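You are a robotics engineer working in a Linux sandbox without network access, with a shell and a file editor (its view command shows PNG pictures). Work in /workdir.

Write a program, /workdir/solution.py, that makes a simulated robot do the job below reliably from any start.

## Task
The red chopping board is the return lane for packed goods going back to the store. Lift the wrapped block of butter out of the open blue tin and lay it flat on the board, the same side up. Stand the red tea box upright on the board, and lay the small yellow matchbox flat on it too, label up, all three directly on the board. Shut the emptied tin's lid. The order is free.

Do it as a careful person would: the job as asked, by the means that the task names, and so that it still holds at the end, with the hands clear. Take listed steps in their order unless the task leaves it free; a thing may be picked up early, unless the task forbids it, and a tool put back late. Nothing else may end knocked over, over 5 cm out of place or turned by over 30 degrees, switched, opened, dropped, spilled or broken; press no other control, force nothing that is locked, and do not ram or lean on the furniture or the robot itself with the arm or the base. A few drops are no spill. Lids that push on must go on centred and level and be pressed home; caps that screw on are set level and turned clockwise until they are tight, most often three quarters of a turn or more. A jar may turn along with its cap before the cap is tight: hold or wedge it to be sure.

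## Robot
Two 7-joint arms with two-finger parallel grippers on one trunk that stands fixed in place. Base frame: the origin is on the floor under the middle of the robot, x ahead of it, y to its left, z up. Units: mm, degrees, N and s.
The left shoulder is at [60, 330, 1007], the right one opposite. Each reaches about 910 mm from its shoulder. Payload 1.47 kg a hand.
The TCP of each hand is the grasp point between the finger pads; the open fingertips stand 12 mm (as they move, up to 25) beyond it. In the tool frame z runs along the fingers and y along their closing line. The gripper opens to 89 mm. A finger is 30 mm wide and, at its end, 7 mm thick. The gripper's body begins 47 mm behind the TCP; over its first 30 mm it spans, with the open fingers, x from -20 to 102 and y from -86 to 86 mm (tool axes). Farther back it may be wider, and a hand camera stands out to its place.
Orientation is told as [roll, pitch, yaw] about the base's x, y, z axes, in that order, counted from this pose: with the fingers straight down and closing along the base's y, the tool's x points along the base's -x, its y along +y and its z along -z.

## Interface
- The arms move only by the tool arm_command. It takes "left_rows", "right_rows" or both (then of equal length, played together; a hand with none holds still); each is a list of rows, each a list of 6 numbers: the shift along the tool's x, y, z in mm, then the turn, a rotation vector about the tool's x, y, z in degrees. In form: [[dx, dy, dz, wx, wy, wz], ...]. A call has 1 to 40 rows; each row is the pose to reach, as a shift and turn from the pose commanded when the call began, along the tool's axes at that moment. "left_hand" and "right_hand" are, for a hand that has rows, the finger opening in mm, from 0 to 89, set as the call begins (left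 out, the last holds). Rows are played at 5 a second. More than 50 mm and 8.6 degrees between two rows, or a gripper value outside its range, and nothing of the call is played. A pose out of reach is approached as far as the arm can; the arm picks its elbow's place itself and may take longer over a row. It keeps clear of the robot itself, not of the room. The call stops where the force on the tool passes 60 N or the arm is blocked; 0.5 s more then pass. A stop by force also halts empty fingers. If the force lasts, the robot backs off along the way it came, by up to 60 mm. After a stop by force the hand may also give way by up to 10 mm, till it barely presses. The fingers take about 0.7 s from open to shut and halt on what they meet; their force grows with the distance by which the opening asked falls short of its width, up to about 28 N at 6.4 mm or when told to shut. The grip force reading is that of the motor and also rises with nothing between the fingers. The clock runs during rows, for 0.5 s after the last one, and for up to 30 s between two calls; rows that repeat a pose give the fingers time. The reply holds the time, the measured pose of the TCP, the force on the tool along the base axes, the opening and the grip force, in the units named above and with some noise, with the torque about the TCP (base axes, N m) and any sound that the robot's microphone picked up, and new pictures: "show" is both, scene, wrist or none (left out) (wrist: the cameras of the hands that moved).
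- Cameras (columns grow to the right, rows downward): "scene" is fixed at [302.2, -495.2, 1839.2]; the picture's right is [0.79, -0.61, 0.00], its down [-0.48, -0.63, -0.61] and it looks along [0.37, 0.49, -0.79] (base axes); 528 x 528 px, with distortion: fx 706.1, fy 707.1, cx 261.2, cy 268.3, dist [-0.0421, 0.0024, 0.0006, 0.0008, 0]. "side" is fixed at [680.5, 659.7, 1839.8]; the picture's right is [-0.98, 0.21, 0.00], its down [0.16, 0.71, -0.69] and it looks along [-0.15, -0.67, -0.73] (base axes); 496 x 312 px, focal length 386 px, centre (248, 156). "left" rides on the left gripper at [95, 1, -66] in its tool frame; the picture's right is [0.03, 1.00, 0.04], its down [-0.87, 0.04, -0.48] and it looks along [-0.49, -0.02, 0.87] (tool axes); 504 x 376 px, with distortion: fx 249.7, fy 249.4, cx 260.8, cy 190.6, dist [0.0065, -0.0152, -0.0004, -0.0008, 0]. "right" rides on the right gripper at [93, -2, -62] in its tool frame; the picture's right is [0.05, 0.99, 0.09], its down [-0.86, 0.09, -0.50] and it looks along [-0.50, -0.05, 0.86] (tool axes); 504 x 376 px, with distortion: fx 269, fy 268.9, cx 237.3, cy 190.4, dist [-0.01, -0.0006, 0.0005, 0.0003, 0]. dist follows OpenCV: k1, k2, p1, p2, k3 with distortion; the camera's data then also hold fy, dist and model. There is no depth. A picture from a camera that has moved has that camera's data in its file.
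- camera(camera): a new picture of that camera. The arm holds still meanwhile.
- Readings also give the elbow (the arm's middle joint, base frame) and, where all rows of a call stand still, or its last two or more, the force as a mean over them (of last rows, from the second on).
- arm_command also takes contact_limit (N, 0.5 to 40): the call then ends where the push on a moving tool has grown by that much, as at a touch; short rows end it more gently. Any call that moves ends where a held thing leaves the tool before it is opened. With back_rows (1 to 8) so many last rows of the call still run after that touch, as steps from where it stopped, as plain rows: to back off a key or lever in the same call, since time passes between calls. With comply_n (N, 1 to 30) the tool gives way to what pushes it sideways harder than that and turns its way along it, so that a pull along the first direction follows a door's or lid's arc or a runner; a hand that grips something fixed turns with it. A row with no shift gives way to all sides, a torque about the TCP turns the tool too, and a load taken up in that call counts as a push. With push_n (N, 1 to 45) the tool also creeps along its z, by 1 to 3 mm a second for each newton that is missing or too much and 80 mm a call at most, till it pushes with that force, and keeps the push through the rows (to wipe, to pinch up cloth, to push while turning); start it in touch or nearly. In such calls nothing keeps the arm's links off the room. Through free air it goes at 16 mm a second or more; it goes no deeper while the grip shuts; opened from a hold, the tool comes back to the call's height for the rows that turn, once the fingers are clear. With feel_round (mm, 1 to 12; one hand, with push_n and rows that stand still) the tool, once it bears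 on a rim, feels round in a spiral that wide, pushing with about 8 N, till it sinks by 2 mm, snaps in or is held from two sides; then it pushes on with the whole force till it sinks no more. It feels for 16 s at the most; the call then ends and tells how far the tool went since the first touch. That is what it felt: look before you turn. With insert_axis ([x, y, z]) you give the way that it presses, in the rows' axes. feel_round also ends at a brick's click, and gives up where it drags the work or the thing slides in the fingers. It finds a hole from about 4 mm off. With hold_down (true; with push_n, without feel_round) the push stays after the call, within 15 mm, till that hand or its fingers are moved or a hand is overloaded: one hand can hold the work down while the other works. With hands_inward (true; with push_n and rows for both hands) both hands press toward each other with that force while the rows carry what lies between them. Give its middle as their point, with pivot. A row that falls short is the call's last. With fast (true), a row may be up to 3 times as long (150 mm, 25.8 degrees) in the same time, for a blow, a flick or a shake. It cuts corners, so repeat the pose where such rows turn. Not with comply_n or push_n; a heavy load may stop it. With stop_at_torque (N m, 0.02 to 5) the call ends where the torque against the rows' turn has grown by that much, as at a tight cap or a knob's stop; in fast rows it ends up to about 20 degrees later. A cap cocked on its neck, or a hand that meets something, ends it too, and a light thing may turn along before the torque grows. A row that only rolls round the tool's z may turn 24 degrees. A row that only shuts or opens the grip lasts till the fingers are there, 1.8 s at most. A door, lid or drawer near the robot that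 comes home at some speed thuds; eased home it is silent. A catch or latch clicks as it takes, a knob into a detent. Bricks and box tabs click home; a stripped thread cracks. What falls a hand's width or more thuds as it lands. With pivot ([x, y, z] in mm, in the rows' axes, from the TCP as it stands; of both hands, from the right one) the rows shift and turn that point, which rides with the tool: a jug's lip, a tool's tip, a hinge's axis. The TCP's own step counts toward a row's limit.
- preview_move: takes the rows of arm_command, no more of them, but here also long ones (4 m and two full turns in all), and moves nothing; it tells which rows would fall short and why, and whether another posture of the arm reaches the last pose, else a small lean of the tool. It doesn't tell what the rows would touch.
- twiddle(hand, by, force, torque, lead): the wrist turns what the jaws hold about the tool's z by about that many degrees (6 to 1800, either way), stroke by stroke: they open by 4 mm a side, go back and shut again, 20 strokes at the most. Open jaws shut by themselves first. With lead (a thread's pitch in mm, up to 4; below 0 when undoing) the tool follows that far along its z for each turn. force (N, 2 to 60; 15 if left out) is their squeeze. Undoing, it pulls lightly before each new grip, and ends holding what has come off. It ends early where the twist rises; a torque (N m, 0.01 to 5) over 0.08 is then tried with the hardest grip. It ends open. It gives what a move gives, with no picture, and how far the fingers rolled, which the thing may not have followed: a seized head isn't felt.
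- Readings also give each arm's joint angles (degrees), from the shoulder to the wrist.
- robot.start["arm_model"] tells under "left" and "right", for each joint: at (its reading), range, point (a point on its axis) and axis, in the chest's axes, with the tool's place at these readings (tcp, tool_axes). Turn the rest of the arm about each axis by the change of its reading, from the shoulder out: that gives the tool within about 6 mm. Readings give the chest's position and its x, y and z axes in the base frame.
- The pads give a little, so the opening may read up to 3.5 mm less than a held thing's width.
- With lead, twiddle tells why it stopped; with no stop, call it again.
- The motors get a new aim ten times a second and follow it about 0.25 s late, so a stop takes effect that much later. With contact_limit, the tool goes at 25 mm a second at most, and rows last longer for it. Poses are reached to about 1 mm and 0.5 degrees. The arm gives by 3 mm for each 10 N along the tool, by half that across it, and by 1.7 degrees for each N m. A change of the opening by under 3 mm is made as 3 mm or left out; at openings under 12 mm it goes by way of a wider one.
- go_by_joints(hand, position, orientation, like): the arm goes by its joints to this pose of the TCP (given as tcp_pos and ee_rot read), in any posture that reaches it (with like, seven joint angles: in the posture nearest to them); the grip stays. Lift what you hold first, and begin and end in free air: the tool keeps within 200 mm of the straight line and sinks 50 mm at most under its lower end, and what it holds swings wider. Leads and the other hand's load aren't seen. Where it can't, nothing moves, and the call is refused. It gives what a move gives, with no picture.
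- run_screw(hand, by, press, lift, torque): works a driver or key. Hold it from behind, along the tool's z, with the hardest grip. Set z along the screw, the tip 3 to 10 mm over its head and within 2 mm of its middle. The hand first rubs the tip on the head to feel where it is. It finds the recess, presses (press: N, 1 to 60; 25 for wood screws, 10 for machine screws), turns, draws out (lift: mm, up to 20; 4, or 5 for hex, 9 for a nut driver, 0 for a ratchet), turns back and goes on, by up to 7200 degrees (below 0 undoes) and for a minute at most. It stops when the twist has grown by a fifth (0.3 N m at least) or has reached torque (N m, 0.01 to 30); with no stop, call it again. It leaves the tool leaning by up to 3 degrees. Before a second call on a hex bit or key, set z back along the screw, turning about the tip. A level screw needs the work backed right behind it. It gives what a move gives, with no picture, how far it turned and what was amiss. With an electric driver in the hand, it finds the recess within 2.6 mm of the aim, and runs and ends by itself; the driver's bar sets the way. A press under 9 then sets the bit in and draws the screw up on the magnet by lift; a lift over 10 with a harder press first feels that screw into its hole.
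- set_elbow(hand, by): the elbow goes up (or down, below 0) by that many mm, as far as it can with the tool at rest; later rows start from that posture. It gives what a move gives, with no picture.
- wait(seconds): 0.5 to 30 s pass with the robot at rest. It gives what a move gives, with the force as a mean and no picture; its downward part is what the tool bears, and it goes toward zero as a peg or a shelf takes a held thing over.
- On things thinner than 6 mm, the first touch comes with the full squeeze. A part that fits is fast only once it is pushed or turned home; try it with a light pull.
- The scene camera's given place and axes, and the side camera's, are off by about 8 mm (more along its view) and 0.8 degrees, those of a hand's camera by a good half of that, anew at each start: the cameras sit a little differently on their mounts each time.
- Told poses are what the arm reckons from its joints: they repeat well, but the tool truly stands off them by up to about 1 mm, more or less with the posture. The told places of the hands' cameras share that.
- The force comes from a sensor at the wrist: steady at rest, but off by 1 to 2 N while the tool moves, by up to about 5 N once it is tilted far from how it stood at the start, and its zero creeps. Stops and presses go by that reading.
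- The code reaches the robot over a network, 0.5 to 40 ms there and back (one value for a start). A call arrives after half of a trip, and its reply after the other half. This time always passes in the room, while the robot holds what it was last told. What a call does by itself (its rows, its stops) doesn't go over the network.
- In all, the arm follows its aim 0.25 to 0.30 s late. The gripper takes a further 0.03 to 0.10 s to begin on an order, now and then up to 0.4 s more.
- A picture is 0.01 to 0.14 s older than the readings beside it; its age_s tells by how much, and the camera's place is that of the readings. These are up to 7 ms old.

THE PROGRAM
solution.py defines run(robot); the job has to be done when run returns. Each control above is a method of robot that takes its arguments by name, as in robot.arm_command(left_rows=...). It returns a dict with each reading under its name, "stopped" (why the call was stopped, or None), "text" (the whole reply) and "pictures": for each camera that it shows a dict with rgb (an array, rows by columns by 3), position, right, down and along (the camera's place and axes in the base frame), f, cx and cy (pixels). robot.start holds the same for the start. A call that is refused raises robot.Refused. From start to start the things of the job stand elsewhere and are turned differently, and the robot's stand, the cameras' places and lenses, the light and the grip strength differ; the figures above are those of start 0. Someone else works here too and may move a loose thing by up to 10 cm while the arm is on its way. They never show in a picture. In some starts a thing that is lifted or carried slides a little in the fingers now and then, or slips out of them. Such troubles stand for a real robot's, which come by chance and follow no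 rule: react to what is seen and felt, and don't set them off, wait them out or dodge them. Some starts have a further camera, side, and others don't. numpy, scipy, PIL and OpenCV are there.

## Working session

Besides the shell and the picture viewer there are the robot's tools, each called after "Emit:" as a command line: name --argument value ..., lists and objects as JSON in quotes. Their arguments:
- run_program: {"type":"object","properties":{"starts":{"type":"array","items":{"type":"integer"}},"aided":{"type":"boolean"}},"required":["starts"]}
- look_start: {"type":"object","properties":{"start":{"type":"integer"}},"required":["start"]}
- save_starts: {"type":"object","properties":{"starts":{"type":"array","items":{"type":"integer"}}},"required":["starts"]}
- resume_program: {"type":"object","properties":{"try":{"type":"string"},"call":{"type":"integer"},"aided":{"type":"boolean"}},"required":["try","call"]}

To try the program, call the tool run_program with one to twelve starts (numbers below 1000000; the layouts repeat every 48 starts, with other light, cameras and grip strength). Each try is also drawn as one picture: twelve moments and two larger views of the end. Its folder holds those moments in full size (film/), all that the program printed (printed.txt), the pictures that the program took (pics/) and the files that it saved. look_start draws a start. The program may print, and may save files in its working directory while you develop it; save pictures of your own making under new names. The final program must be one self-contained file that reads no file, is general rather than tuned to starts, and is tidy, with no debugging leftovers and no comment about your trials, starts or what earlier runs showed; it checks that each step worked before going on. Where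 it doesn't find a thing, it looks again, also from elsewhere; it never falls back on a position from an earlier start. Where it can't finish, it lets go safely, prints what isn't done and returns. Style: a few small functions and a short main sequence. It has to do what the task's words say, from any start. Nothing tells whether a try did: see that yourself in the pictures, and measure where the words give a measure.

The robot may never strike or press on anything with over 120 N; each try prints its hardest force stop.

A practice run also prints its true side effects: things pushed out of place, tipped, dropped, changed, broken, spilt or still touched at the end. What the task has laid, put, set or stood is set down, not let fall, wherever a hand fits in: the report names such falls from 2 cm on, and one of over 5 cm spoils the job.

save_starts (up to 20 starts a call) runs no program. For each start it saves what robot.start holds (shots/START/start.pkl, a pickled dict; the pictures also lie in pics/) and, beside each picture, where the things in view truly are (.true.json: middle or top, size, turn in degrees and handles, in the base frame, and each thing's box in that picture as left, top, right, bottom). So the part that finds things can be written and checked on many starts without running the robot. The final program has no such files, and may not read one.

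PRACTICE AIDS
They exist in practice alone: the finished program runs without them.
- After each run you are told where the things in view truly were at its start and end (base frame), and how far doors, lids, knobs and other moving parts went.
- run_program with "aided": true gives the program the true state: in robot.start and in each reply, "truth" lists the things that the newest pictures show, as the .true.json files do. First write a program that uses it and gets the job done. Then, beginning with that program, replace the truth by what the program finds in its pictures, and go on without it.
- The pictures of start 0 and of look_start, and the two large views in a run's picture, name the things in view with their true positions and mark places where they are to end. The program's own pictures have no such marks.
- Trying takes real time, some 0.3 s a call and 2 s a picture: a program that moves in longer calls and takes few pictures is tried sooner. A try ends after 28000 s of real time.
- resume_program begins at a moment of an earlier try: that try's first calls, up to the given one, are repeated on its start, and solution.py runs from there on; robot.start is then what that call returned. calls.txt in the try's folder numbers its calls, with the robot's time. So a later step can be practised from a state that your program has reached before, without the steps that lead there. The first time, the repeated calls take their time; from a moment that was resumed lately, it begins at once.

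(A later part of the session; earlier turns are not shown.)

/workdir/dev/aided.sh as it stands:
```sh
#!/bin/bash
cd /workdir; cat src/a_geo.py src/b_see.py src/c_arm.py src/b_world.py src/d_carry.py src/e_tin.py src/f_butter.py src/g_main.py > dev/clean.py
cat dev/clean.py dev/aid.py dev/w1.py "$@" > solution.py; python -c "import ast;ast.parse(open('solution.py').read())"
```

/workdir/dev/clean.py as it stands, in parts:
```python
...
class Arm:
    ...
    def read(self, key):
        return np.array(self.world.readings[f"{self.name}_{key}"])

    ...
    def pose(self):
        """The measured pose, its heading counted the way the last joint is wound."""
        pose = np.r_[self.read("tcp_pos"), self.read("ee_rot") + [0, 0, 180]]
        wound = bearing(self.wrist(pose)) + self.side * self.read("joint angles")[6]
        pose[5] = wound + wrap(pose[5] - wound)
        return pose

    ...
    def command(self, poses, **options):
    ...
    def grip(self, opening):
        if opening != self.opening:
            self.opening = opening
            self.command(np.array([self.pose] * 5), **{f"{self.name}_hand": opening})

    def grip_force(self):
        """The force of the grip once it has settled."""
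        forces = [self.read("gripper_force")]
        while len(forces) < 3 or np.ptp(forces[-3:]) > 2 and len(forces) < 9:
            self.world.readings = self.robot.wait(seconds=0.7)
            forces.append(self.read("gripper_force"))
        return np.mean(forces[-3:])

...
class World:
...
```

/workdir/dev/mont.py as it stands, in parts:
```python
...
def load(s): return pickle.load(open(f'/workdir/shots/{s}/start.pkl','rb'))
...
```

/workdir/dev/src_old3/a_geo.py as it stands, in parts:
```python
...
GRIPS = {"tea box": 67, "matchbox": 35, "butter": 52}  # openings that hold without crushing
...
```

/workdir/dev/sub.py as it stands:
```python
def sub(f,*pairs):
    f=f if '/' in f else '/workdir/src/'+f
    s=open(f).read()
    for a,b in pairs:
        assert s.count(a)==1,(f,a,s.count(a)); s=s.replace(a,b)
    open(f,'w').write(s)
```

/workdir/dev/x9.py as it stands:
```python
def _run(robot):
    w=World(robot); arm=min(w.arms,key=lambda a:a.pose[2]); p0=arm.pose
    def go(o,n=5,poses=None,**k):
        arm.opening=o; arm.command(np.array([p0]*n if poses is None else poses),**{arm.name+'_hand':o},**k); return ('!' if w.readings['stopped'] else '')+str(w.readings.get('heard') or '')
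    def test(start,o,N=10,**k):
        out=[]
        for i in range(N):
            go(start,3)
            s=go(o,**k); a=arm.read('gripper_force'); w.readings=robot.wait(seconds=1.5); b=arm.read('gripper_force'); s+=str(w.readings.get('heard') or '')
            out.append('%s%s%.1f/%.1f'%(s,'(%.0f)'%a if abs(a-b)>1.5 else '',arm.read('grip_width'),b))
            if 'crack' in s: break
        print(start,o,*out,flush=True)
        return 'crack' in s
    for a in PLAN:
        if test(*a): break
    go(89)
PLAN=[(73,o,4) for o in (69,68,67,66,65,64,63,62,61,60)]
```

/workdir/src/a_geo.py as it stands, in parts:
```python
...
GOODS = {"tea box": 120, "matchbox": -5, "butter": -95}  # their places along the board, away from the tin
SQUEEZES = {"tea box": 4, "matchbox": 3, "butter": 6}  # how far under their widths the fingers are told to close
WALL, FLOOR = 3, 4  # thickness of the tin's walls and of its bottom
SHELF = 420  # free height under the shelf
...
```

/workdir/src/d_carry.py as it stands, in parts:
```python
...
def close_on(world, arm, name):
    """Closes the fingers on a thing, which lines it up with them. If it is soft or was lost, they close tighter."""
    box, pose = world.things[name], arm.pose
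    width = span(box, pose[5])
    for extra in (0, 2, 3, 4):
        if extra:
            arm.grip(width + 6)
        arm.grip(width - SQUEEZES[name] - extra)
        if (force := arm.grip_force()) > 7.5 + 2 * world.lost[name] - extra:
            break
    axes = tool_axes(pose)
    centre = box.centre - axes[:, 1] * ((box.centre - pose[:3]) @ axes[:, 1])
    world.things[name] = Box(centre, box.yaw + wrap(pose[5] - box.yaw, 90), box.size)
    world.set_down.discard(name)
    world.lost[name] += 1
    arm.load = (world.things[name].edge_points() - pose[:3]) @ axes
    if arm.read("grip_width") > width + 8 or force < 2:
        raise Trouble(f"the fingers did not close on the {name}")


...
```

```bash
cd /workdir && for d in runs/04[3-9]* runs/05[3-9]* runs/06[12]*; do echo "== $d"; head -c 1500 $d/printed.txt; done
```

```text
== runs/043_start35
px 133
52  52.2/2.0 52.2/2.6 52.2/2.6 52.2/2.3 52.2/2.3 52.2/2.0
  lift  51.4/2.0! 52.2/2.5 52.2/1.7 [-0.7  0.2  0. ]
  width 54.0
51  50.3/5.3 50.3/5.3 50.3/5.2 50.3/5.5 50.3/5.3 50.3/5.1
  lift  50.3/5.5 50.3/4.9 50.3/4.8 [-0.5  0.3 -4.2]
  width 53.2
50  47.4/0.1 50.0/3.2 49.6/2.0 49.6/1.3 49.6/1.7 49.6/2.1
  lift  49.6/2.1! 49.6/2.1 49.6/2.2 [-0.5  0.1  0.5]
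  width 49.9
50  50.3/2.1! 50.0/1.5 50.0/0.9 50.0/2.0 50.0/1.6 50.0/1.7
  lift  50.0/1.2 50.0/1.1 50.0/1.2 [0.7 0.1 0.8]
  width 51.2
50  49.6/1.8 49.6/1.7 49.6/1.9 49.6/1.3 49.6/2.0 49.6/2.1
  lift  49.6/1.5! 49.6/1.9 49.6/1.9 [-0.2  0.5  1.1]
  width 51.2
49  49.2/2.7 48.8/2.4 48.8/2.0 48.8/2.4 48.8/2.5 48.8/3.0
  lift  48.8/2.5! 48.8/2.6 49.2/2.7 [-0.1 -0.6  1.3]
  width 49.9
49  49.2/3.1 49.2/3.3 49.2/2.5 49.2/3.1 49.2/2.8 49.2/2.8
  lift  49.2/2.6! 49.2/2.3 49.2/2.9 [-0.3  0.3  1.1]
  width 49.9
t=566 calls 106
== runs/044_start35
px 132.19386
54  54.0/0.4 54.4/0.8 54.4/1.5 54.4/1.4 54.4/0.9 54.4/1.1
51  53.6/0.1 51.4/1.7 51.4/2.1 51.4/1.8 51.4/2.3 51.4/1.8
  lift  51.4/2.7! 51.4/1.5 51.1/1.6 [-0.6  0.4  0.5]
  width 51.7
54  54.4/0.0 54.4/0.1 54.4/0.1 54.4/0.0 54.4/0.1 54.4/0.0
51  50.3/2.3! 50.3/2.2 50.3/1.9 50.3/2.6 50.3/2.6 50.3/2.2
  lift  50.3/3.0 50.3/2.1 50.3/1.9 [ 0.7  0.2 -0.6]
  width 52.3
54  54.0/0.0 54.0/0.1 54.0/0.1 54.0/0.1 54.0/0.1 54.0/0.0
51  50.7/2.2 50.7/2.4 50.7/2.7 50.7/2.3 50.7/2.1 50.7/2.0
  lift  50.3/1.7! 50.7/2.8 50.7/2.2 [-0.2 -0.4 -0.3]
  width 52.6
56  55.9/0.0 55.9/0.0 55.9/0.2 55.9/0.1 55.9/0.0 55.9/0.0
53  53.3/0.2 53.3/0.3 53.3/0.4 53.6/0.6 53.3/0.9 53.3/0.6
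50  49.2/5.6 49.2/4.8 49.2/5.0 49.2/5.0 49.2/5.0 49.2/4.8
  lift  49.2/5.0 49.2/4.8 49.2/5.2 [-0.4  0.1 -4.5]
  width 52.6
56  55.9/0.1 55.9/0.1 55.9/0.1 55.9/0.1 55.9/0.0 55.9/0.0
53  53.3/0.4 53.3/0.1 53.3/0.6 53.3/0.0 53.3/0.4 53.3/0.7
50  49.2/5.2 49.2/4.9 49.2/4.7 49.2/5.8 49.2/5.2 49.2/5.5
  lift  49.2/5.3 49.2/5.1 49.2/5.3 [-0.3  0.1 -4.4]
  width 52.5
55  55.1/0.1 55.1/0.0 55.1/0.0 55.1/0.1 55.1/0.0 55.1/0.0
52  52.2/0.6! 52.2/1.0 52.2/0.6 52.2/1.0 52.2/1.2 52.2/1.0
49  46.6/20.5 49.6/1.3 49.6/1.3 49.6/0.8 49.6/1.7 49.6/1.3
  lift  49.6/1.9! 49.6/1.5 49.6/1.8 [0.1 0.1 1.4]
  width 51.0
54  54.4/0.2 54.4/0.0 54.4/0.0 54.4/0.0 54.4/0.0 54.4/0.0
51  51.4/0.7 51.4/0.2 51.4/0.2 51.4/0.6 51.4/0.3 51.4/0.0
48  47.7/5.8 47.7/5.4 47.7/5.3 47.7/5.9 47.7/5.4 47.7/5.6
  lift  47.4/4.5 47.4/4.8 47.4/4.8 [-0.4  0.2 -4.2== runs/045_start35
px 132.19386
52.5  52.5/2.2 52.2/2.2 52.2/2.6 52.2/1.7
52.5  52.9/2.1 52.9/1.8 52.9/2.3 52.9/2.1
52.5  52.2/2.7 52.2/2.4 52.2/2.1 52.2/2.1
52.5  52.9/1.4 52.9/2.1 52.9/1.8 52.9/2.0
52.5  52.5/1.6 52.2/2.2 52.2/2.5 52.2/1.8
52.5  52.9/1.6 52.9/1.2 52.9/1.3 52.9/1.9
  lift  52.9/2.3! 52.9/1.4 52.9/1.1 [-0.4  0.   0.4]
  width 54.2
52.5  52.9/1.5 52.9/1.5 52.9/1.5 52.9/1.3
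52.5  54.8/0.1! 52.5/1.7 52.5/1.7 52.5/1.5
52.5  52.9/1.1 52.9/1.2 52.9/1.4 52.9/1.5
52.5  54.4/0.1! 52.2/1.3 52.2/0.8 52.2/1.5
52.5  52.5/1.1 52.5/1.0 52.5/0.9 52.5/0.9
52.5  52.9/1.2 52.9/1.2 52.9/1.3 52.9/1.4
  lift  52.9/0.6 52.5/1.3 52.9/0.0 [0.1 0.6 0.4]
  width 52.7
52  51.1/1.5 51.4/1.6 51.4/1.6 51.4/1.9
52  51.4/1.8 51.4/1.8 51.4/1.4 51.4/1.7
52  52.2/1.5 52.2/0.8 52.2/1.5 52.2/1.5
52  51.1/1.9 51.1/2.2 51.1/1.7 51.1/2.1
52  52.5/1.0! 52.5/1.1 52.5/0.7 52.5/0.8
52  50.0/17.5 52.5/0.3 52.5/1.2 52.5/1.1
  lift  52.9/1.9! 52.5/0.9 52.5/1.3 [-0.2 -0.2  0.8]
  width 52.6
52  52.2/1.7 52.2/0.7 52.2/0.9 52.2/0.8
52  51.1/1.4 51.1/1.1 51.1/1.5 51.4/1.3
52  51.1/2.7 51.1/2.2 51.1/2.3 51.1/1.6
52  53.6/0.1! 51.1/1.4 51.1/1.5 51.1/1.1
52  54.0/0.0! 51.4/1.9 51.4/1.5 51.4/1.2
52  52.2/0.7 52.2/0.8 52.2/0.9 52.2/0.8
  lift  52.2/1.1! 51.4/0.6 51.4/0.9 [-0.2  0.   1.1]
  width 52.5
t=711 calls 253
== runs/046_start35
free
   1.2s 58.1/0.0>58.1/0.1>58.1/0.0  |  1.2s 52.2/0.1>52.2/0.0>52.2/0.1
   0.9s 58.1/0.0>58.1/0.1>58.1/0.0  |  1.0s 52.2/0.1>52.2/0.0>52.2/0.1
   0.9s 58.1/0.1>58.1/0.0>58.1/0.0  |  1.0s 52.2/0.0>52.2/0.1>52.2/0.0
   0.9s 58.1/0.1>58.1/0.1>58.1/0.0  |  1.0s 52.2/0.1>52.2/0.1>52.2/0.0
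   1.0s 58.1/0.1>58.1/0.0>58.1/0.0  |  0.9s 52.2/0.1>52.2/0.1>52.2/0.1
   1.0s 58.1/0.0>58.1/0.0>58.1/0.0  |  0.9s 52.2/0.1>52.2/0.0>52.2/0.1
   0.9s 58.1/0.0>58.1/0.1>58.1/0.0  |  1.0s 52.2/0.3>52.2/0.0>52.2/0.1
   0.9s 58.1/0.1>58.1/0.1>58.1/0.0  |  1.0s 52.2/0.1>52.2/0.1>52.2/0.1
moving
   1.3s 52.5/2.4>52.2/1.6>52.2/2.2
   1.3s 52.9/1.0>52.9/1.8>52.9/1.5
   1.3s 52.2/1.6>52.2/1.9>52.2/2.2
   1.3s 52.9/1.2>52.9/1.0>52.9/2.1
   1.3s 52.2/2.2>52.2/1.9>52.2/1.9
   1.4s 52.5/1.1>52.5/1.5>52.5/1.6
   1.3s 52.2/2.8>52.2/1.5>52.2/1.9
   1.3s 52.5/1.2>52.5/1.4>52.5/1.7
   0.7s 52.2/2.4>52.2/2.4>52.2/2.4
   1.3s 52.2/2.4>52.2/1.9>52.2/2.4
   1.3s 52.9/1.4>52.5/1.8>52.5/1.3
   1.3s 52.2/2.1>52.2/1.7>52.2/2.4
   1.3s 52.5/1.8>52.5/1.4>52.5/1.8
   1.5s 52.2/2.0>52.2/1.9>52.2/2.3
  width 53.1
still
   0.9s 52.9/2.1>52.9/1.5>52.9/1.5
   1.5s 54.4/0.1!>52.2/1.5>52.5/1.3
   0.9s 52.5/0.9>52.5/0.9>52.9/0.7
   1.2s 52.2/1.9>52.2/1.7>52.2/1.2
   1.4s 54.4/0.2!>52.2/1.6>52.2/1.6
   0.9s 52.5/1.1>52.9/1.5>52.9/1.3
   1.4s 54.4/0.0!>52.2/1.4>52.2/2.0
   1.5s 52.9/0.1!>52.9/0.7>52.9/0.7
   1.5s 52.9/0.8!>52.9/1.1>52.9/1.5
   1.1s 51.1/1.7>51.1/2.3>51.1/2.0
   0.9s 52.5/0.5>52.5/0.5>52.5/0.4
   1.2s 51.1/1.7>51.1== runs/047_start35
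moving 51
   1.3s 50.3/5.8>50.3/5.3>50.3/5.6
   1.3s 51.4/3.3>51.4/3.2>51.4/3.4
   1.3s 51.4/2.7>51.4/2.3>51.4/2.7
   1.5s 51.4/2.7>51.4/3.3>51.4/2.7
   1.2s 51.4/2.9!>51.4/2.8>51.4/3.2
   0.7s 51.4/2.7>51.4/2.9>51.4/3.1
   1.3s 51.4/3.0>51.4/3.4>51.4/3.4
   2.1s 51.4/3.1>51.4/2.7>51.4/2.7
   2.1s 51.4/3.0>51.4/2.7>51.4/1.8
   2.3s 51.4/2.7!>51.4/3.0>51.4/3.5
  width 53.5
moving 50
   1.3s 50.7/3.9>50.7/3.9>50.7/4.1
   1.3s 51.4/0.0>49.6/2.0>49.6/2.1
   1.2s 50.0/1.7!>50.0/1.0>50.0/1.0
   1.4s 49.6/1.9>49.6/1.8>49.6/1.6
   0.7s 50.0/1.7>50.0/1.2>50.0/1.3
   1.2s 49.6/1.5!>49.6/2.3>49.6/2.1
   1.3s 50.0/1.7>50.0/1.4>50.0/1.1
   1.3s 46.6/18.0>50.7/0.2>50.7/0.9
   1.3s 50.0/1.2>50.0/1.3>50.0/1.3
   1.3s 49.2/2.2>49.2/2.5>49.2/1.9
  width 50.8
moving 49
   2.1s 48.1/3.7>48.1/3.8>48.1/3.5
   1.3s 48.8/2.9>48.5/3.5>48.5/3.1
   1.3s 49.2/2.7>49.2/2.1>49.2/1.4
   1.3s 48.8/2.6>48.8/2.0>48.8/2.4
   0.8s 49.6/2.0>49.6/1.4>49.6/1.8
   1.4s 49.2/1.5>49.2/2.0>49.2/1.7
   1.3s 49.2/2.6>49.2/3.4>49.2/2.6
   0.7s 48.8/3.0>48.8/3.4>48.8/3.6
   0.7s 49.6/2.8>49.2/1.4>49.2/1.5
   1.5s 51.4/0.0!>49.2/1.8>49.2/2.2
  width 49.9
t=658 calls 190
== runs/048_start35
short 50
   1.3s 49.2/23.5>52.2/5.7>49.6/1.8
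   1.6s 50.3/1.9!>50.3/1.4>50.0/1.8
   1.3s 50.0/3.2>49.6/2.2>49.6/3.0
   0.7s 50.7/3.0>50.3/1.9>50.3/2.1
   1.3s 49.6/2.2>49.6/2.5>49.6/2.2
   1.3s 50.3/1.8>50.3/1.4>50.3/2.3
   1.3s 50.0/2.9>50.0/2.6>50.0/2.7
   1.3s 50.3/1.8!>50.3/1.2>50.3/1.7
   1.4s 50.0/2.3>49.6/2.7>49.6/1.8
   0.7s 50.7/2.9>50.3/1.5>50.3/1.3
  width 51.4
short 49
   1.3s 49.2/4.2>49.2/4.7>49.2/4.3
   1.3s 52.9/0.2>49.6/1.2>49.6/1.7
   0.7s 48.8/4.2>48.8/3.1>48.8/3.0
   1.4s 49.2/2.8>49.2/1.9>49.2/1.9
   1.3s 48.8/2.8>48.5/3.3>48.8/3.3
   0.7s 49.6/3.4>49.2/2.2>49.2/1.9
   1.3s 52.5/0.0>49.2/1.3>49.2/0.8
   0.7s 48.8/4.1>48.5/3.5>48.5/3.6
   1.3s 49.2/1.7>49.2/2.3>49.2/2.1
   1.3s 49.2/2.5>48.8/2.3>48.8/1.7
  width 50.8
long
   3.8s 49.6/1.6>49.6/1.9>49.6/1.3
   3.9s 48.8/2.6>48.8/2.7>48.8/2.0
   4.2s 49.2/1.7>49.2/1.6>49.2/1.8
   3.9s 48.8/1.8>48.8/2.3>48.8/2.4
   3.7s 49.2/1.3>49.2/1.4>49.2/1.7
   3.8s 48.8/2.1>48.8/2.3>48.8/1.9
   3.7s 49.6/0.8>49.6/1.6>49.6/1.3
   1.5s 51.1/0.0!>48.8/2.1>48.8/1.9
   3.7s 49.2/1.9>49.2/1.2>49.2/1.8
   3.8s 48.5/1.6>48.5/2.4>48.5/1.9
t=670 calls 187
== runs/049_start11
 butter [ 11.  -14.9] 57 tin [ 669.8 -217. ] -13 lid 101
[ 674.4 -230.4  944.8  -17.9    6.7 -152.1] [-1.8 -0.5 -0.3] [  7. -25.   7.] 75.6 0.1 0
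 butter [ 11.  -14.9] 57 tin [ 669.8 -217. ] -13 lid 101
[ 671.1 -222.8  946.8   -8.8    6.4 -151.8] [-1.2 -0.3  0.3] [  7. -18.   2.] 75.6 0.1 0
 butter [ 10.7 -13.9] 57 tin [ 667.8 -214. ] -13 lid 101
[ 668.6 -217.1  952.9   -0.3    6.6 -152.5] [-1.7 -1.   5.1] [-18. -24.  -5.] 76.4 1.4 0
 butter [  9.8 -14.1] 57 tin [ 664.8 -206. ] -13 lid 101
[ 669.4 -216.8  956.3   -0.7    6.  -152.6] [-1.1 -0.5  9.7] [-30. -36.   0.] 56.8 5.4 0
t=726 calls 7
== runs/053_start51
stale
t=748 calls 0
Traceback (most recent call last):
  File "solution.py", line 1263, in run
    try: _run(spy)
         ~~~~^^^^^
  File "solution.py", line 1272, in _run
    w=setup(robot); arm=w.arms[1]; arm.opening=60; tin=w.things['tin']; ims=[]
  File "solution.py", line 1268, in setup
    if robot.box(n) is not None: w.things[n]=robot.box(n)
       ~~~~~~~~~^^^
  File "solution.py", line 1216, in box
    L=s.K['pantry tin lid']; yaw=float(bearing(np.array(L['axis']))-90); tin=Box(np.array(L['pivot'])-65*direction(yaw)-52*UP,yaw,SIZES['tin'],name="tin")
      ~~~^^^^^^^^^^^^^^^^^^
KeyError: 'pantry tin lid'
== runs/054_start51
96 [ 0.1 -0.1 -0.4]
88 [-0.1 -0.5 -0.2]
80 [-0.2  0.   0.1]
72 [ 0.  -0.5  1.6]
64 [ 0.1 -0.2  0.3]
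56 [ 0.3 -0.3  1.6]
t=793 calls 35
== runs/055_start52
 57 51 52.3/3.3 51.9/3.3 !52.3/3.7 !52.3/2.9 !52.3/3.3 !51.9/2.9 51.5/4.0 52.3/3.2 !51.5/3.7 51.9/3.1
 70 51 !(0)52.3/2.5 !51.5/4.0 51.9/3.4 51.5/4.3 51.9/2.9 !51.9/2.7 51.5/4.4 51.9/3.4 !51.9/3.4 !51.9/3.5
 54 51 !(4)51.9/2.9 !51.5/4.7 !(3)53.0/0.1 !(0)49.5/18.1 !(0)51.9/3.3 !52.3/2.6 !(1)51.9/3.4 !(0)49.5/17.6 !(0)52.3/3.3 !(0)50.7/17.2
 57 53 !(0)52.6/1.9 !53.4/0.3 53.0/1.1 !52.6/1.7 !(0)52.6/1.7 53.0/0.9 !52.6/1.4 53.4/0.8 !(0)53.0/1.7 !53.4/1.1
 57 49 51.1/6.1 51.1/6.1 51.1/5.9 51.1/6.2 50.7/6.8 50.7/7.4 50.7/7.6 50.7/7.9 50.7/7.1 50.7/7.1
 54 49 51.1/5.9 51.1/5.8 51.1/6.0 51.1/5.8 50.7/6.3 51.1/5.7 51.1/6.1 51.1/5.8 51.1/5.9 51.1/5.9
 89 49 50.7/7.1 50.7/7.1 50.7/6.8 50.7/7.4 50.7/7.6 50.7/7.3 50.7/7.0 50.7/7.9 50.7/7.3 50.7/7.4
 57 47 49.9/11.4 49.9/12.0 49.9/11.4 49.9/11.4 49.9/11.7 49.9/11.5 49.9/11.2 49.9/11.5 49.9/11.8 49.9/11.6
comply 57 51 52.3/2.3 !(0)51.9/2.8 !(3)54.2/0.1 51.9/2.7 !(2)49.1/17.4 !51.9/3.6 !(2)56.6/0.0 51.5/3.3 51.9/3.0 !51.9/2.9
t=950 calls 351
== runs/056_start57
68 49 50.8/4.6 50.4/4.8 50.8/3.6 50.4/4.3 50.0/6.1 50.8/4.2 50.4/4.9 50.0/5.3 50.8/4.4 50.4/4.9 50.0/5.5 50.8/4.6 50.4/5.3 50.0/5.6 50.8/5.1
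68 48 50.0/6.1 50.0/6.9 50.0/5.6 50.0/7.6 50.0/5.8 50.0/7.5 50.0/5.8 50.0/7.5 50.0/6.0 50.0/7.6
68 49 50.4/4.9 50.4/5.3 50.8/4.5
68 47 49.6/8.5 49.6/8.7 49.6/8.5 49.6/9.0 49.6/8.0 49.6/8.3 49.6/8.2 49.6/8.4 49.6/8.4 49.6/8.6
68 49 50.4/4.9 50.0/5.7 50.8/4.7
68 46 48.8/9.6 48.8/10.3 48.8/8.7 48.4/9.5 48.8/9.9 48.8/8.1
68 48 49.6/5.1 49.2/6.3 49.6/4.3
t=473 calls 151
== runs/057_start61
68 52 54.4/7.3 54.4/5.5 54.4/6.2 54.4/5.5
68 50 54.0/10.4 54.0/10.7 54.0/10.6
68 52 54.4/7.1 54.4/5.8
68 49 53.6/13.8 53.6/13.4 53.6/13.5
68 52 54.0/6.9 54.4/6.6
68 48 53.6/15.7 53.6/15.9 53.6/16.0
68 52 54.4/6.4 54.4/5.7
68 49 53.6/13.2 53.6/12.2
t=306 calls 64
== runs/058_start51
home [ 687.  -310.4  945. ] 6.692012401131356
89 88.9 0.0 [-0.4 -0.2 -0.3] None
75 74.8 0.0 [-0.4 -0.4 -0.4] None
43 42.9 0.0 [-0.3 -0.2 -0.3] None
33 41.1 0.2 [-0.2 -0.3 -0.8] stopped in row 4 (right hand): the held thing left the tool; the commanded pose is now the measured one
26 22.0 2.2 [-0.5 -0.1  0.7] stopped in row 2 (right hand): the held thing left the tool; the commanded pose is now the measured one
20 20.0 0.2 [-0.4 -0.2 -0.3] None
14 14.3 1.1 [-0.3 -0.5 -0.6] None
10 9.9 0.6 [-0.4 -0.4 -0.2] None
0 7.9 26.2 [-0.3 -0.5  2. ] None
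60 60.5 0.0 [-0.4 -0.2 -0.3] None
60 60.5 0.1 [-0.3 -0.2 -0.7] None
89 88.9 0.0 [ 0.1 -0.3 -0.3] None
Box(centre=array([ 687.9, -308.5,  945. ]), yaw=np.float64(6.540760080036241), size=(130, 150, 100), pitch=0, name='tin')
t=826 calls 55
== runs/059_start51
0 [ 602.1 -284.7 1008.3   35.1    0.3   96.7] [-0.2 -0.2 -0.3] 60.5 0.0 None None
2 [ 602.4 -285.  1007.4   35.2    0.2   96.7] [ 0.1 -0.5  1.6] 60.7 1.1 None None
4 [ 602.2 -284.5 1006.6   35.3    0.2   96.6] [ 0.1 -0.5  4.5] 61.2 2.4 None None
6 [ 602.8 -284.6 1005.8   35.8    0.2   96.7] [ 0.5 -0.5  7.2] 61.6 4.4 None None
8 [ 603.3 -284.5 1005.2   35.8    0.3   96.7] [-0.4 -0.3 11.6] 62.5 5.2 None None
10 [ 603.  -284.6 1003.6   35.6    0.1   96.7] [-0.4 -0.3 17.7] 63.6 7.7 None None
12 [ 602.1 -284.8 1000.2   35.6    0.2   96.6] [-1.7 -0.3 21.5] 64.0 10.3 None click
t=820 calls 8
Traceback (most recent call last):
  File "solution.py", line 1312, in run
    try: _run(spy)
         ~~~~^^^^^
  File "solution.py", line 1319, in _run
    arm.rise(50)
    ~~~~~~~~^^^^
  File "solution.py", line 504, in rise
    self.move(shifted(self.pose, UP * height), speed=15)
    ~~~~~~~~~^^^^^^^^^^^^^^^^^^^^^^^^^^^^^^^^^^^^^^^^^^^
  File "solution.py", line 471, in move
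    raise Trouble(stopped or f"the {self.name} hand did not reach its pose")
<run_path>.Trouble: the right hand did not reach its pose
== runs/061_start48
home [ 706.7 -189.9  952. ] -5.239705328089366
Box(centre=array([ 701.3, -188.5,  952. ]), yaw=np.float64(-5.1163261460874825), size=(130, 150, 100), pitch=0, name='tin')
t=456 calls 51
== runs/062_start51
home [ 687.1 -310.1  945. ] 6.636253019093389
Box(centre=array([ 690.4, -309.6,  945. ]), yaw=np.float64(6.909450092804065), size=(130, 150, 100), pitch=0, name='tin')
t=826 calls 53
```

```bash
cd /workdir && grep -h "grip matchbox" runs/06[03]*/trace.txt | awk '{print $3,$4,$5}' | tr '\n' ';'; echo; grep -h "grip butter" runs/06[03]*/trace.txt | awk '{print $3,$4,$5}' | tr '\n' ';'
```

```text
52 54.8 18.3;35 38.0 16.1;35 38.1 18.1;33 37.8 20.9;35 38.1 16.3;35 38.0 16.5;35 38.1 16.1;35 37.9 16.0;35 38.0 19.5;35 38.0 18.8;35 38.0 16.0;33 37.9 21.3;35 38.0 16.6;35 38.0 16.4;35 38.0 17.1;35 38.0 17.2;35 38.1 18.3;35 38.0 16.3;35 38.0 16.0;35 38.0 16.6;52 54.7 18.5;35 38.0 17.2;
47 49.6 11.7;47 49.6 10.9;49 51.6 7.7;49 51.2 8.5;47 49.3 7.7;47 49.3 8.0;47 50.3 13.3;47 50.3 14.0;47 50.3 13.7;49 53.6 12.9;49 53.6 13.1;47 49.6 8.4;47 49.2 9.6;49 51.7 10.0;49 51.7 9.3;49 52.4 11.8;49 52.4 12.6;49 51.2 8.2;47 50.0 9.6;47 51.2 11.5;47 50.8 11.3;49 53.1 11.5;49 53.1 11.0;47 49.7 6.6;47 49.7 5.5;47 50.5 10.6;47 50.5 10.3;49 51.6 9.6;49 51.6 9.3;47 49.9 9.8;47 49.9 9.1;47 49.9 8.7;49 53.6 13.7;49 53.6 13.0;49 52.4 9.4;49 52.4 8.9;49 52.7 11.2;49 52.5 10.7;
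```

```bash
cd /workdir && sed -i '$d' dev/x9.py && echo 'PLAN=[(72,66,12),(72,65,8),(76,66,8),(72,67,12),(72,64,6),(89,66,8),(72,63,4)]' >> dev/x9.py && dev/aided.sh dev/x9.py
```

```text
(no output)
```

Emit:
resume_program --try "063_start73" --call 43

```text
start 73: the program ran to its end; ended at 321 s after 136 calls; force stops 0; side effects: tea box broken; picture: runs/066_start73/film.png
truly, at the start (base frame, mm): butter middle [706.0, -290.0, 923.0], turned 117.0 degrees; chopping board middle [788.0, -11.0, 907.0], turned 163.0 degrees; tea box middle [587.0, 175.0, 961.0], turned -88.0 degrees; matchbox middle [728.0, 238.0, 909.0], turned -178.0 degrees; pantry tin lid middle [784.0, -318.0, 1066.0], turned to 104.3 degrees (shut 0.0, open 105.0)
truly, at the end (base frame, mm): 
truly, parts that move: pantry tin lid turns from 0 (shut) to 105 (open) degrees: 104.3 at the start, 104.3 to 104.3 on the way, 104.3 at the end
72 66 66.9/3.5 67.2/2.8 !66.0/1.6 66.3/0.5 66.9/0.9 66.3/1.3 66.9/0.7 66.3/1.2 66.3/0.8 66.3/1.4 66.3/0.9 66.9/0.4
72 65 66.0/2.3 66.0/2.5 66.0/2.0 66.0/2.6 66.0/2.4 !66.0/1.8 66.0/2.6 65.7/1.9
76 66 66.0/1.0 66.3/0.1 66.3/0.4 66.0/0.9 66.3/0.4 66.3/0.5 66.0/0.9 66.3/1.0
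72 67 67.2/0.0 67.2/0.1 67.2/0.0 67.2/0.1 67.2/0.1 67.2/0.1 67.2/0.1 67.2/0.0 67.2/0.1 67.2/0.6 67.5/0.2 66.3/0.2
72 64 65.1/3.9 65.1/4.1 65.1/4.1 65.1/4.3 !crack64.8/2.0
t=321 calls 136
```

Emit:
resume_program --try "063_start64" --call 28

```text
start 64: the program ran to its end; ended at 94 s after 10 calls; force stops 0; side effects: tea box broken; picture: runs/067_start64/film.png
truly, at the start (base frame, mm): butter middle [725.0, -187.0, 920.0], turned -29.0 degrees; chopping board middle [774.0, 144.0, 904.0], turned -178.0 degrees; tea box middle [528.0, -131.0, 958.0], turned -94.0 degrees; matchbox middle [482.0, 338.0, 906.0], turned -144.0 degrees; pantry tin lid middle [788.0, -173.0, 1065.0], turned to 81.9 degrees (shut 0.0, open 105.0)
truly, at the end (base frame, mm): butter middle [725.0, -187.0, 920.0], turned -29.0 degrees; chopping board middle [775.0, 144.0, 904.0], turned -178.0 degrees; tea box middle [529.0, -135.0, 958.0], turned -93.0 degrees; matchbox middle [482.0, 338.0, 906.0], turned -144.0 degrees; pantry tin lid middle [788.0, -173.0, 1065.0], turned to 81.9 degrees (shut 0.0, open 105.0); pantry tin middle [730.0, -173.0, 948.0], turned -91.0 degrees
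truly, parts that move: pantry tin lid turns from 0 (shut) to 105 (open) degrees: 81.9 at the start, 81.9 to 81.9 on the way, 81.9 at the end
72 66 67.7/6.0 !66.5/1.0 !crack65.6/0.0
t=94 calls 10
```

```bash
cd /workdir && ls runs/055_start52 runs/067_start64; head -3 runs/055_start52/calls.txt; wc -l runs/055_start52/calls.txt runs/056_start57/calls.txt; grep -n "grip\|reach_round" runs/052_start52/trace.txt | head -20
```

```text
runs/055_start52:
calls.txt
film
film.png
log.pkl
moves.pkl
printed.txt
solution.py
trace.txt

runs/067_start64:
calls.txt
film
film.png
log.pkl
moves.pkl
printed.txt
solution.py
trace.txt
1 0.1 s camera
2 0.1 s camera
3 0.2 s camera
  562 runs/055_start52/calls.txt
  252 runs/056_start57/calls.txt
  814 total
20:   grip tea box 67 68.6 5.6
35:   grip tea box 67 68.6 5.4
41:   grip matchbox 34 37.8 21.4
54:   grip butter 51 51.9 4.6
72:   grip butter 52 49.9 16.5
78:   grip butter 50 51.5 5.4
92:   grip butter 50 51.1 5.2
106:   grip butter 50 51.5 4.5
120:   grip butter 50 51.5 4.7
134:   grip butter 50 51.5 4.7
167:   grip butter 50 51.1 4.9
181:   grip butter 50 51.5 4.2
195:   grip butter 50 51.5 4.8
```

```bash
cd /workdir && cat > dev/x10.py <<'E'
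import time
def _run(robot):
    w=World(robot); arm=min(w.arms,key=lambda a:a.pose[2]); p0=arm.pose
    def go(o,n=5,poses=None,**k):
        arm.opening=o; arm.command(np.array([p0]*n if poses is None else poses),**{arm.name+'_hand':o},**k); return w.readings
    ims=[]; shown=0
    for i in range(12):
        t=go(54,3)['time_s']; r=go(51,1)
        print('%.2f'%(r['time_s']-t),arm.read('grip_width'),arm.read('gripper_force'),r['stopped'])
        if r['stopped'] and shown<2:
            if not shown: print(r['text']); 
            shown+=1
            for j in range(24):
                c=robot.r.camera(camera=arm.name); p=c['pictures'][arm.name]; ims.append((i,c.get('time_s'),p.get('age_s'),np.array(p['rgb']))); time.sleep(0.07)
            if shown==1: print({k:v for k,v in c.items() if k not in('pictures',)})
    print(robot.r.preview_move(**{arm.name+'_rows':[[0,0,0,0,0,0]]}))
    pickle.dump(ims,open('ims.pkl','wb'))
    go(68)
E
dev/aided.sh dev/x10.py
```

```text
(no output)
```

Emit:
resume_program --try "052_start52" --call 211

```text
start 52: the program ran to its end; ended at 478 s after 26 calls; force stops 0; side effects: biscuit tin was pushed out of place; picture: runs/068_start52/film.png
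truly, at the start (base frame, mm): butter middle [760.0, -139.0, 927.0], turned 44.0 degrees; chopping board middle [777.0, 186.0, 911.0], turned -175.0 degrees; tea box middle [595.0, -167.0, 965.0], turned 76.0 degrees; matchbox middle [519.0, 172.0, 913.0], turned 54.0 degrees; pantry tin lid middle [821.0, -131.0, 1072.0], turned to 88.6 degrees (shut 0.0, open 105.0); matchbox tray middle [519.0, 172.0, 910.0], slid to 0.0 (shut 0.0, open 38.0)
truly, at the end (base frame, mm): butter middle [598.0, 54.0, 923.0], turned -175.0 degrees; chopping board middle [777.0, 185.0, 911.0], turned -175.0 degrees; tea box middle [743.0, 307.0, 977.0], turned -175.0 degrees; matchbox middle [739.0, 172.0, 925.0], turned -10.0 degrees; pantry tin lid middle [718.0, -131.0, 1070.0], turned to 101.8 degrees (shut 0.0, open 105.0); pantry tin middle [637.0, -132.0, 955.0], turned -90.0 degrees; matchbox tray middle [739.0, 172.0, 922.0], slid to -0.0 (shut 0.0, open 38.0); biscuit pack middle [623.0, 136.0, 614.0], turned -96.0 degrees; snack tub middle [666.0, 89.0, 595.0], turned -86.0 degrees; glass bowl middle [984.0, 33.0, 955.0], turned -106.0 degrees; mate cup middle [537.0, 468.0, 952.0], turned 129.0 degrees; thermos flask middle [904.0, -249.0, 1042.0], turned -150.0 degrees
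truly, parts that move: pantry tin lid turns from 0 (shut) to 105 (open) degrees: 88.6 at the start, 88.6 to 101.8 on the way, 101.8 at the end; matchbox tray slides from 0 (shut) to 38 (open) mm: 0 at the start, 0 to 0 on the way, -0 at the end
1.50 51.9 9.4 None
0.80 51.1 4.6 None
1.30 51.1 1.3 None
1.30 50.3 19.0 None
1.30 51.9 0.1 None
1.30 55.0 0.0 None
0.80 51.9 3.0 None
0.80 52.3 3.0 None
0.70 52.3 3.0 None
0.70 52.3 3.3 None
0.80 52.3 3.2 None
0.70 52.3 4.1 None
{'stopped': None, 'text': 'every row is in reach', 'every row is in reach': '', 'pictures': {}}
t=478 calls 25
```

```bash
cd /workdir && sed -i "s/if r\['stopped'\] and shown<2/if r['time_s']-t>1.2 and shown<3/" dev/x10.py && dev/aided.sh dev/x10.py
```

```text
(no output)
```

Emit:
resume_program --try "052_start52" --call 211

```text
start 52: the program ran to its end; ended at 485 s after 98 calls; force stops 0; side effects: biscuit tin was pushed out of place; picture: runs/069_start52/film.png
truly, at the start (base frame, mm): butter middle [760.0, -139.0, 927.0], turned 44.0 degrees; chopping board middle [777.0, 186.0, 911.0], turned -175.0 degrees; tea box middle [595.0, -167.0, 965.0], turned 76.0 degrees; matchbox middle [519.0, 172.0, 913.0], turned 54.0 degrees; pantry tin lid middle [821.0, -131.0, 1072.0], turned to 88.6 degrees (shut 0.0, open 105.0); matchbox tray middle [519.0, 172.0, 910.0], slid to 0.0 (shut 0.0, open 38.0)
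truly, at the end (base frame, mm): butter middle [599.0, 55.0, 923.0], turned -175.0 degrees; chopping board middle [777.0, 185.0, 911.0], turned -175.0 degrees; tea box middle [743.0, 307.0, 977.0], turned -175.0 degrees; matchbox middle [739.0, 172.0, 925.0], turned -10.0 degrees; pantry tin lid middle [718.0, -131.0, 1070.0], turned to 101.8 degrees (shut 0.0, open 105.0); pantry tin middle [637.0, -132.0, 955.0], turned -90.0 degrees; matchbox tray middle [739.0, 172.0, 922.0], slid to -0.0 (shut 0.0, open 38.0); biscuit pack middle [623.0, 136.0, 614.0], turned -96.0 degrees; snack tub middle [666.0, 89.0, 595.0], turned -86.0 degrees; glass bowl middle [984.0, 33.0, 955.0], turned -106.0 degrees; mate cup middle [537.0, 468.0, 952.0], turned 129.0 degrees; thermos flask middle [904.0, -249.0, 1042.0], turned -150.0 degrees
truly, parts that move: pantry tin lid turns from 0 (shut) to 105 (open) degrees: 88.6 at the start, 88.6 to 101.8 on the way, 101.8 at the end; matchbox tray slides from 0 (shut) to 38 (open) mm: 0 at the start, 0 to 0 on the way, -0 at the end
1.50 51.9 9.4 None
time_s: 453.4
left_tcp_pos: [590.4, 53.3, 944.9]
left_ee_rot: [0.0, 29.8, -175.0]
left_ft_force: [0.2, -0.8, 0.6]
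left_wrist_torque: [0.06, 0.03, 0.05]
left_grip_width: 51.9
left_gripper_force: 9.4
left_joint angles: [-1.4, 14.6, 35.1, 113.5, -44.5, 37.5, 68.1]
left_elbow: [175.9, 303.0, 1279.9]
right_tcp_pos: [429.0, -349.7, 1240.4]
right_ee_rot: [0.0, 45.1, -165.2]
right_ft_force: [0.1, 0.7, 0.1]
right_wrist_torque: [-0.08, 0.01, -0.07]
right_grip_width: 88.5
right_gripper_force: 0.0
right_joint angles: [9.7, -49.0, -12.4, 129.9, 3.3, 54.9, -17.9]
right_elbow: [-123.0, -372.9, 1237.9]
left joints allow a turn about the tool's z of: [250.0, -110.0]
chest position: [-0.1, 0.2, 1007.1]
chest axes: [[1.0, 0.0, 0.0], [0.0, 1.0, 0.0], [0.0, 0.0, 1.0]]
{'stopped': None, 'text': 'taken', 'taken': ''}
0.70 51.5 4.9 None
1.30 50.3 0.0 None
1.20 50.3 0.0 None
0.70 51.5 8.4 None
1.50 52.6 2.6 stopped in row 1 (left hand): the held thing left the tool; the commanded pose is now the measured one
1.30 52.3 3.3 None
0.80 52.3 2.8 None
0.70 51.9 3.8 None
1.20 49.5 17.6 None
1.20 51.5 3.8 None
0.70 51.5 4.8 None
{'stopped': None, 'text': 'every row is in reach', 'every row is in reach': '', 'pictures': {}}
t=485 calls 25
```

```bash
cd /workdir && cat > dev/k1.py <<'E'
import pickle,numpy as np,cv2
ims=pickle.load(open('runs/069_start52/ims.pkl','rb'))
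a=ims[0][3]; cv2.imwrite('pics/k1.png',cv2.resize(a[...,::-1],None,fx=1.5,fy=1.5))
print(len(ims),[(i,t,g) for i,t,g,_ in ims[:4]])
E
python dev/k1.py; sed -n 212,245p runs/069_start52/calls.txt | awk '{printf "%s ",$2}'
```

```text
72 [(0, None, 0.121), (0, None, 0.101), (0, None, 0.09), (0, None, 0.114)]
451.9 453.4 453.4 453.5 453.6 453.7 453.8 453.9 453.9 454.0 454.1 454.2 454.3 454.4 454.4 454.5 454.6 454.7 454.8 454.9 454.9 455.0 455.1 455.2 455.3 455.4 456.6 457.3 458.4 459.7 459.7 459.8 459.9 460.0 
```

View /workdir/pics/k1.png

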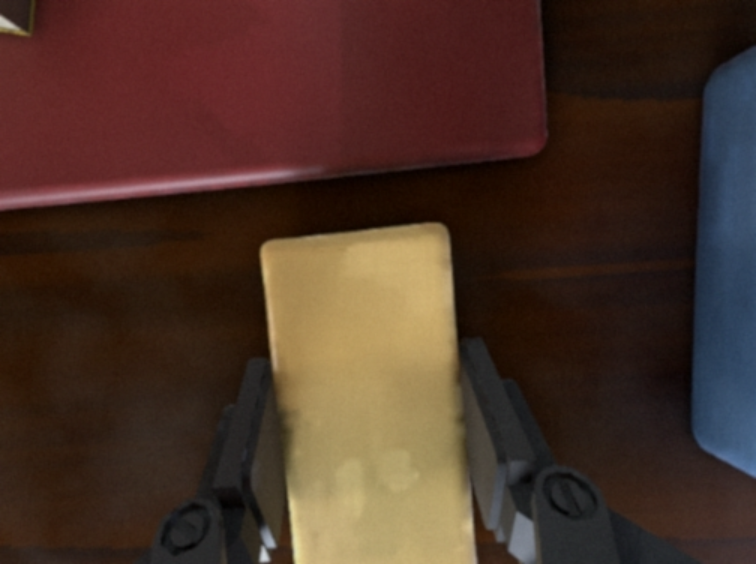

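```bash
cd /workdir && cat > dev/k1.py <<'E'
import pickle,numpy as np,cv2
ims=pickle.load(open('runs/069_start52/ims.pkl','rb'))
g=lambda a:cv2.GaussianBlur(np.float32(a[...,2]),(0,0),0.7)
ref=g(ims[23][3])
def sh(im,x0,x1,y0,y1):
    T=ref[y0:y1,x0:x1]; R=cv2.matchTemplate(im[y0-4:y1+4,x0-12:x1+12],T,cv2.TM_CCOEFF_NORMED); j,i=np.unravel_index(R.argmax(),R.shape); i=min(max(i,1),R.shape[1]-2); a,b,c=R[j,i-1:i+2]; return i-12+0.5*(a-c)/(a-2*b+c)
last=None
for i,t,age,a in ims:
    if i!=last: print('\n',i,end=': '); last=i
    im=g(a); print('%.1f'%(51.9+(sh(im,325,400,260,360)-sh(im,105,172,275,365))/2.3),end=' ')
E
python dev/k1.py
```

```text
 0: 50.4 51.0 49.2 48.0 49.3 50.1 50.8 51.2 51.7 51.8 51.9 52.0 51.9 51.9 51.9 51.9 51.9 51.9 51.9 51.9 51.9 51.9 51.9 51.9 
 2: 48.7 49.2 49.5 50.4 50.9 51.4 51.8 51.8 51.9 51.8 51.8 51.8 51.8 51.8 51.8 51.8 51.8 51.8 51.8 51.8 51.8 51.8 51.8 51.8 
 3: 48.3 49.1 49.4 50.3 50.7 51.3 51.5 51.8 51.8 51.8 51.7 51.7 51.8 51.8 51.8 51.8 51.8 51.8 51.8 51.8 51.8 51.8 51.8 51.8 
```

```bash
cd /workdir && sed -i '$d' dev/x9.py && echo 'PLAN=[(72,67,25)]' >> dev/x9.py && dev/aided.sh dev/x9.py
```

```text
(no output)
```

Emit:
resume_program --try "063_start73" --call 43

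```text
start 73: the program ran to its end; ended at 133 s after 19 calls; force stops 0; side effects: tea box broken; picture: runs/070_start73/film.png
truly, at the start (base frame, mm): butter middle [706.0, -290.0, 923.0], turned 117.0 degrees; chopping board middle [788.0, -11.0, 907.0], turned 163.0 degrees; tea box middle [587.0, 175.0, 961.0], turned -88.0 degrees; matchbox middle [728.0, 238.0, 909.0], turned -178.0 degrees; pantry tin lid middle [784.0, -318.0, 1066.0], turned to 104.3 degrees (shut 0.0, open 105.0)
truly, at the end (base frame, mm): 
truly, parts that move: pantry tin lid turns from 0 (shut) to 105 (open) degrees: 104.3 at the start, 104.3 to 104.3 on the way, 104.3 at the end
72 67 68.4/5.3 68.1/2.6 68.1/2.5 67.5/4.0 68.1/2.9 !crack66.9/0.1
t=133 calls 19
```

Emit:
resume_program --try "063_start64" --call 28

```text
start 64: the program ran to its end; ended at 136 s after 37 calls; force stops 0; side effects: tea box broken; picture: runs/071_start64/film.png
truly, at the start (base frame, mm): butter middle [725.0, -187.0, 920.0], turned -29.0 degrees; chopping board middle [774.0, 144.0, 904.0], turned -178.0 degrees; tea box middle [528.0, -131.0, 958.0], turned -94.0 degrees; matchbox middle [482.0, 338.0, 906.0], turned -144.0 degrees; pantry tin lid middle [788.0, -173.0, 1065.0], turned to 81.9 degrees (shut 0.0, open 105.0)
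truly, at the end (base frame, mm): butter middle [725.0, -187.0, 920.0], turned -29.0 degrees; chopping board middle [775.0, 144.0, 904.0], turned -178.0 degrees; tea box middle [529.0, -137.0, 958.0], turned -93.0 degrees; matchbox middle [482.0, 338.0, 906.0], turned -144.0 degrees; pantry tin lid middle [788.0, -173.0, 1065.0], turned to 81.9 degrees (shut 0.0, open 105.0); pantry tin middle [730.0, -173.0, 948.0], turned -91.0 degrees
truly, parts that move: pantry tin lid turns from 0 (shut) to 105 (open) degrees: 81.9 at the start, 81.9 to 81.9 on the way, 81.9 at the end
72 67 68.3/3.7 !67.7/2.1 67.7/2.7 67.2/4.5 67.7/2.0 67.7/2.6 67.7/2.8 67.7/2.3 67.2/3.9 67.7/2.0 67.7/1.6 !crack66.8/0.0
t=136 calls 37
```

Emit:
resume_program --try "060_start52" --call 30

```text
start 52: the program ran to its end; ended at 201 s after 76 calls; force stops 0; side effects: none; picture: runs/072_start52/film.png
truly, at the start (base frame, mm): butter middle [760.0, -139.0, 927.0], turned 44.0 degrees; chopping board middle [777.0, 186.0, 911.0], turned -175.0 degrees; tea box middle [595.0, -167.0, 965.0], turned 76.0 degrees; matchbox middle [519.0, 172.0, 913.0], turned 54.0 degrees; pantry tin lid middle [821.0, -131.0, 1072.0], turned to 88.6 degrees (shut 0.0, open 105.0); matchbox tray middle [519.0, 172.0, 910.0], slid to 0.0 (shut 0.0, open 38.0)
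truly, at the end (base frame, mm): butter middle [760.0, -139.0, 927.0], turned 44.0 degrees; chopping board middle [778.0, 185.0, 911.0], turned -175.0 degrees; tea box middle [594.0, -168.0, 965.0], turned 76.0 degrees; matchbox middle [519.0, 172.0, 913.0], turned 54.0 degrees; pantry tin lid middle [821.0, -131.0, 1072.0], turned to 88.6 degrees (shut 0.0, open 105.0); pantry tin middle [755.0, -132.0, 955.0], turned -90.0 degrees; thermos flask middle [904.0, -249.0, 1042.0], turned -150.0 degrees; matchbox tray middle [519.0, 172.0, 910.0], slid to 0.0 (shut 0.0, open 38.0); lid middle [904.0, -249.0, 1187.0], turned -150.0 degrees; lid middle [970.0, -326.0, 1029.0], turned -62.0 degrees; storage jar middle [970.0, -326.0, 969.0], turned -62.0 degrees; straw tin middle [1014.0, -158.0, 1005.0], turned 168.0 degrees; straw tin lid middle [1014.0, -158.0, 1111.0], turned 168.0 degrees; glass bowl middle [984.0, 33.0, 955.0], turned -106.0 degrees
truly, parts that move: pantry tin lid turns from 0 (shut) to 105 (open) degrees: 88.6 at the start, 88.6 to 88.6 on the way, 88.6 at the end; matchbox tray slides from 0 (shut) to 38 (open) mm: 0 at the start, 0 to 0 on the way, 0 at the end
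72 67 68.6/5.2 68.2/6.6 68.2/6.1 68.2/6.5 68.6/6.6 68.2/6.9 68.2/6.1 68.2/7.0 68.6/6.5 68.6/5.4 68.6/5.0 68.6/5.7 68.2/6.8 68.2/6.5 68.2/6.4 68.2/5.8 68.6/5.4 68.6/3.9 68.6/4.3 68.2/5.4 68.6/6.3 68.6/4.1 68.6/5.5 68.2/6.2 68.2/6.4
t=201 calls 76
```

Emit:
resume_program --try "063_start82" --call 28

```text
start 82: the program ran to its end; ended at 202 s after 76 calls; force stops 0; side effects: none; picture: runs/073_start82/film.png
truly, at the start (base frame, mm): butter middle [669.0, -189.0, 924.0], turned -175.0 degrees; chopping board middle [752.0, 123.0, 908.0], turned -180.0 degrees; tea box middle [495.0, 17.0, 962.0], turned -160.0 degrees; matchbox middle [510.0, 336.0, 910.0], turned 40.0 degrees; pantry tin lid middle [743.0, -168.0, 1069.0], turned to 98.3 degrees (shut 0.0, open 105.0)
truly, at the end (base frame, mm): 
truly, parts that move: pantry tin lid turns from 0 (shut) to 105 (open) degrees: 98.3 at the start, 98.3 to 98.3 on the way, 98.3 at the end; matchbox tray slides from 0 (shut) to 38 (open) mm: 0 at the start, 0 to 0 on the way, 0 at the end
72 67 66.8/0.1 66.8/0.1 66.8/0.0 66.8/0.1 66.8/0.0 66.8/0.0 66.8/0.1 66.8/0.0 66.8/0.2 66.8/0.1 66.8/0.1 66.8/0.1 66.8/0.0 66.8/0.1 66.8/0.0 66.8/0.1 66.8/0.0 66.8/0.1 66.8/0.0 66.8/0.1 66.8/0.1 66.8/0.0 66.8/0.1 66.8/0.2 66.8/0.0
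t=202 calls 76
```

```bash
cd /workdir && cp -r src dev/src_old7 && cat dev/sub.py && python - <<'E'
import sys; sys.path.insert(0,'dev')
from sub import sub
sub('src/a_geo.py',('''SQUEEZES = {"tea box": 4, "matchbox": 3, "butter": 6}  # how far under their widths the fingers are told to close
''','''GRIPS = {  # how far under a thing's width the fingers are told to close, and the force that is then enough
    "tea box": [(3, 3), (4, 2)], "matchbox": [(3, 8), (5, 8)], "butter": [(6, 7.5), (8, 5.5), (9, 4.5), (10, 3.5)]}
'''))
sub('src/d_carry.py',('''    for extra in (0, 2, 3, 4):
        if extra:
            arm.grip(width + 6)
        arm.grip(width - SQUEEZES[name] - extra)
        if (force := arm.grip_force()) > 7.5 + 2 * world.lost[name] - extra:
''','''    for squeeze, enough in GRIPS[name]:
        arm.grip(width + squeeze)
        arm.grip(width - squeeze)
        if (force := arm.grip_force()) > enough + 2 * world.lost[name]:
'''),('force < 2:','force < 1.5:'))
E
dev/aided.sh
```

```text
def sub(f,*pairs):
    f=f if '/' in f else '/workdir/src/'+f
    s=open(f).read()
    for a,b in pairs:
        assert s.count(a)==1,(f,a,s.count(a)); s=s.replace(a,b)
    open(f,'w').write(s)
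```

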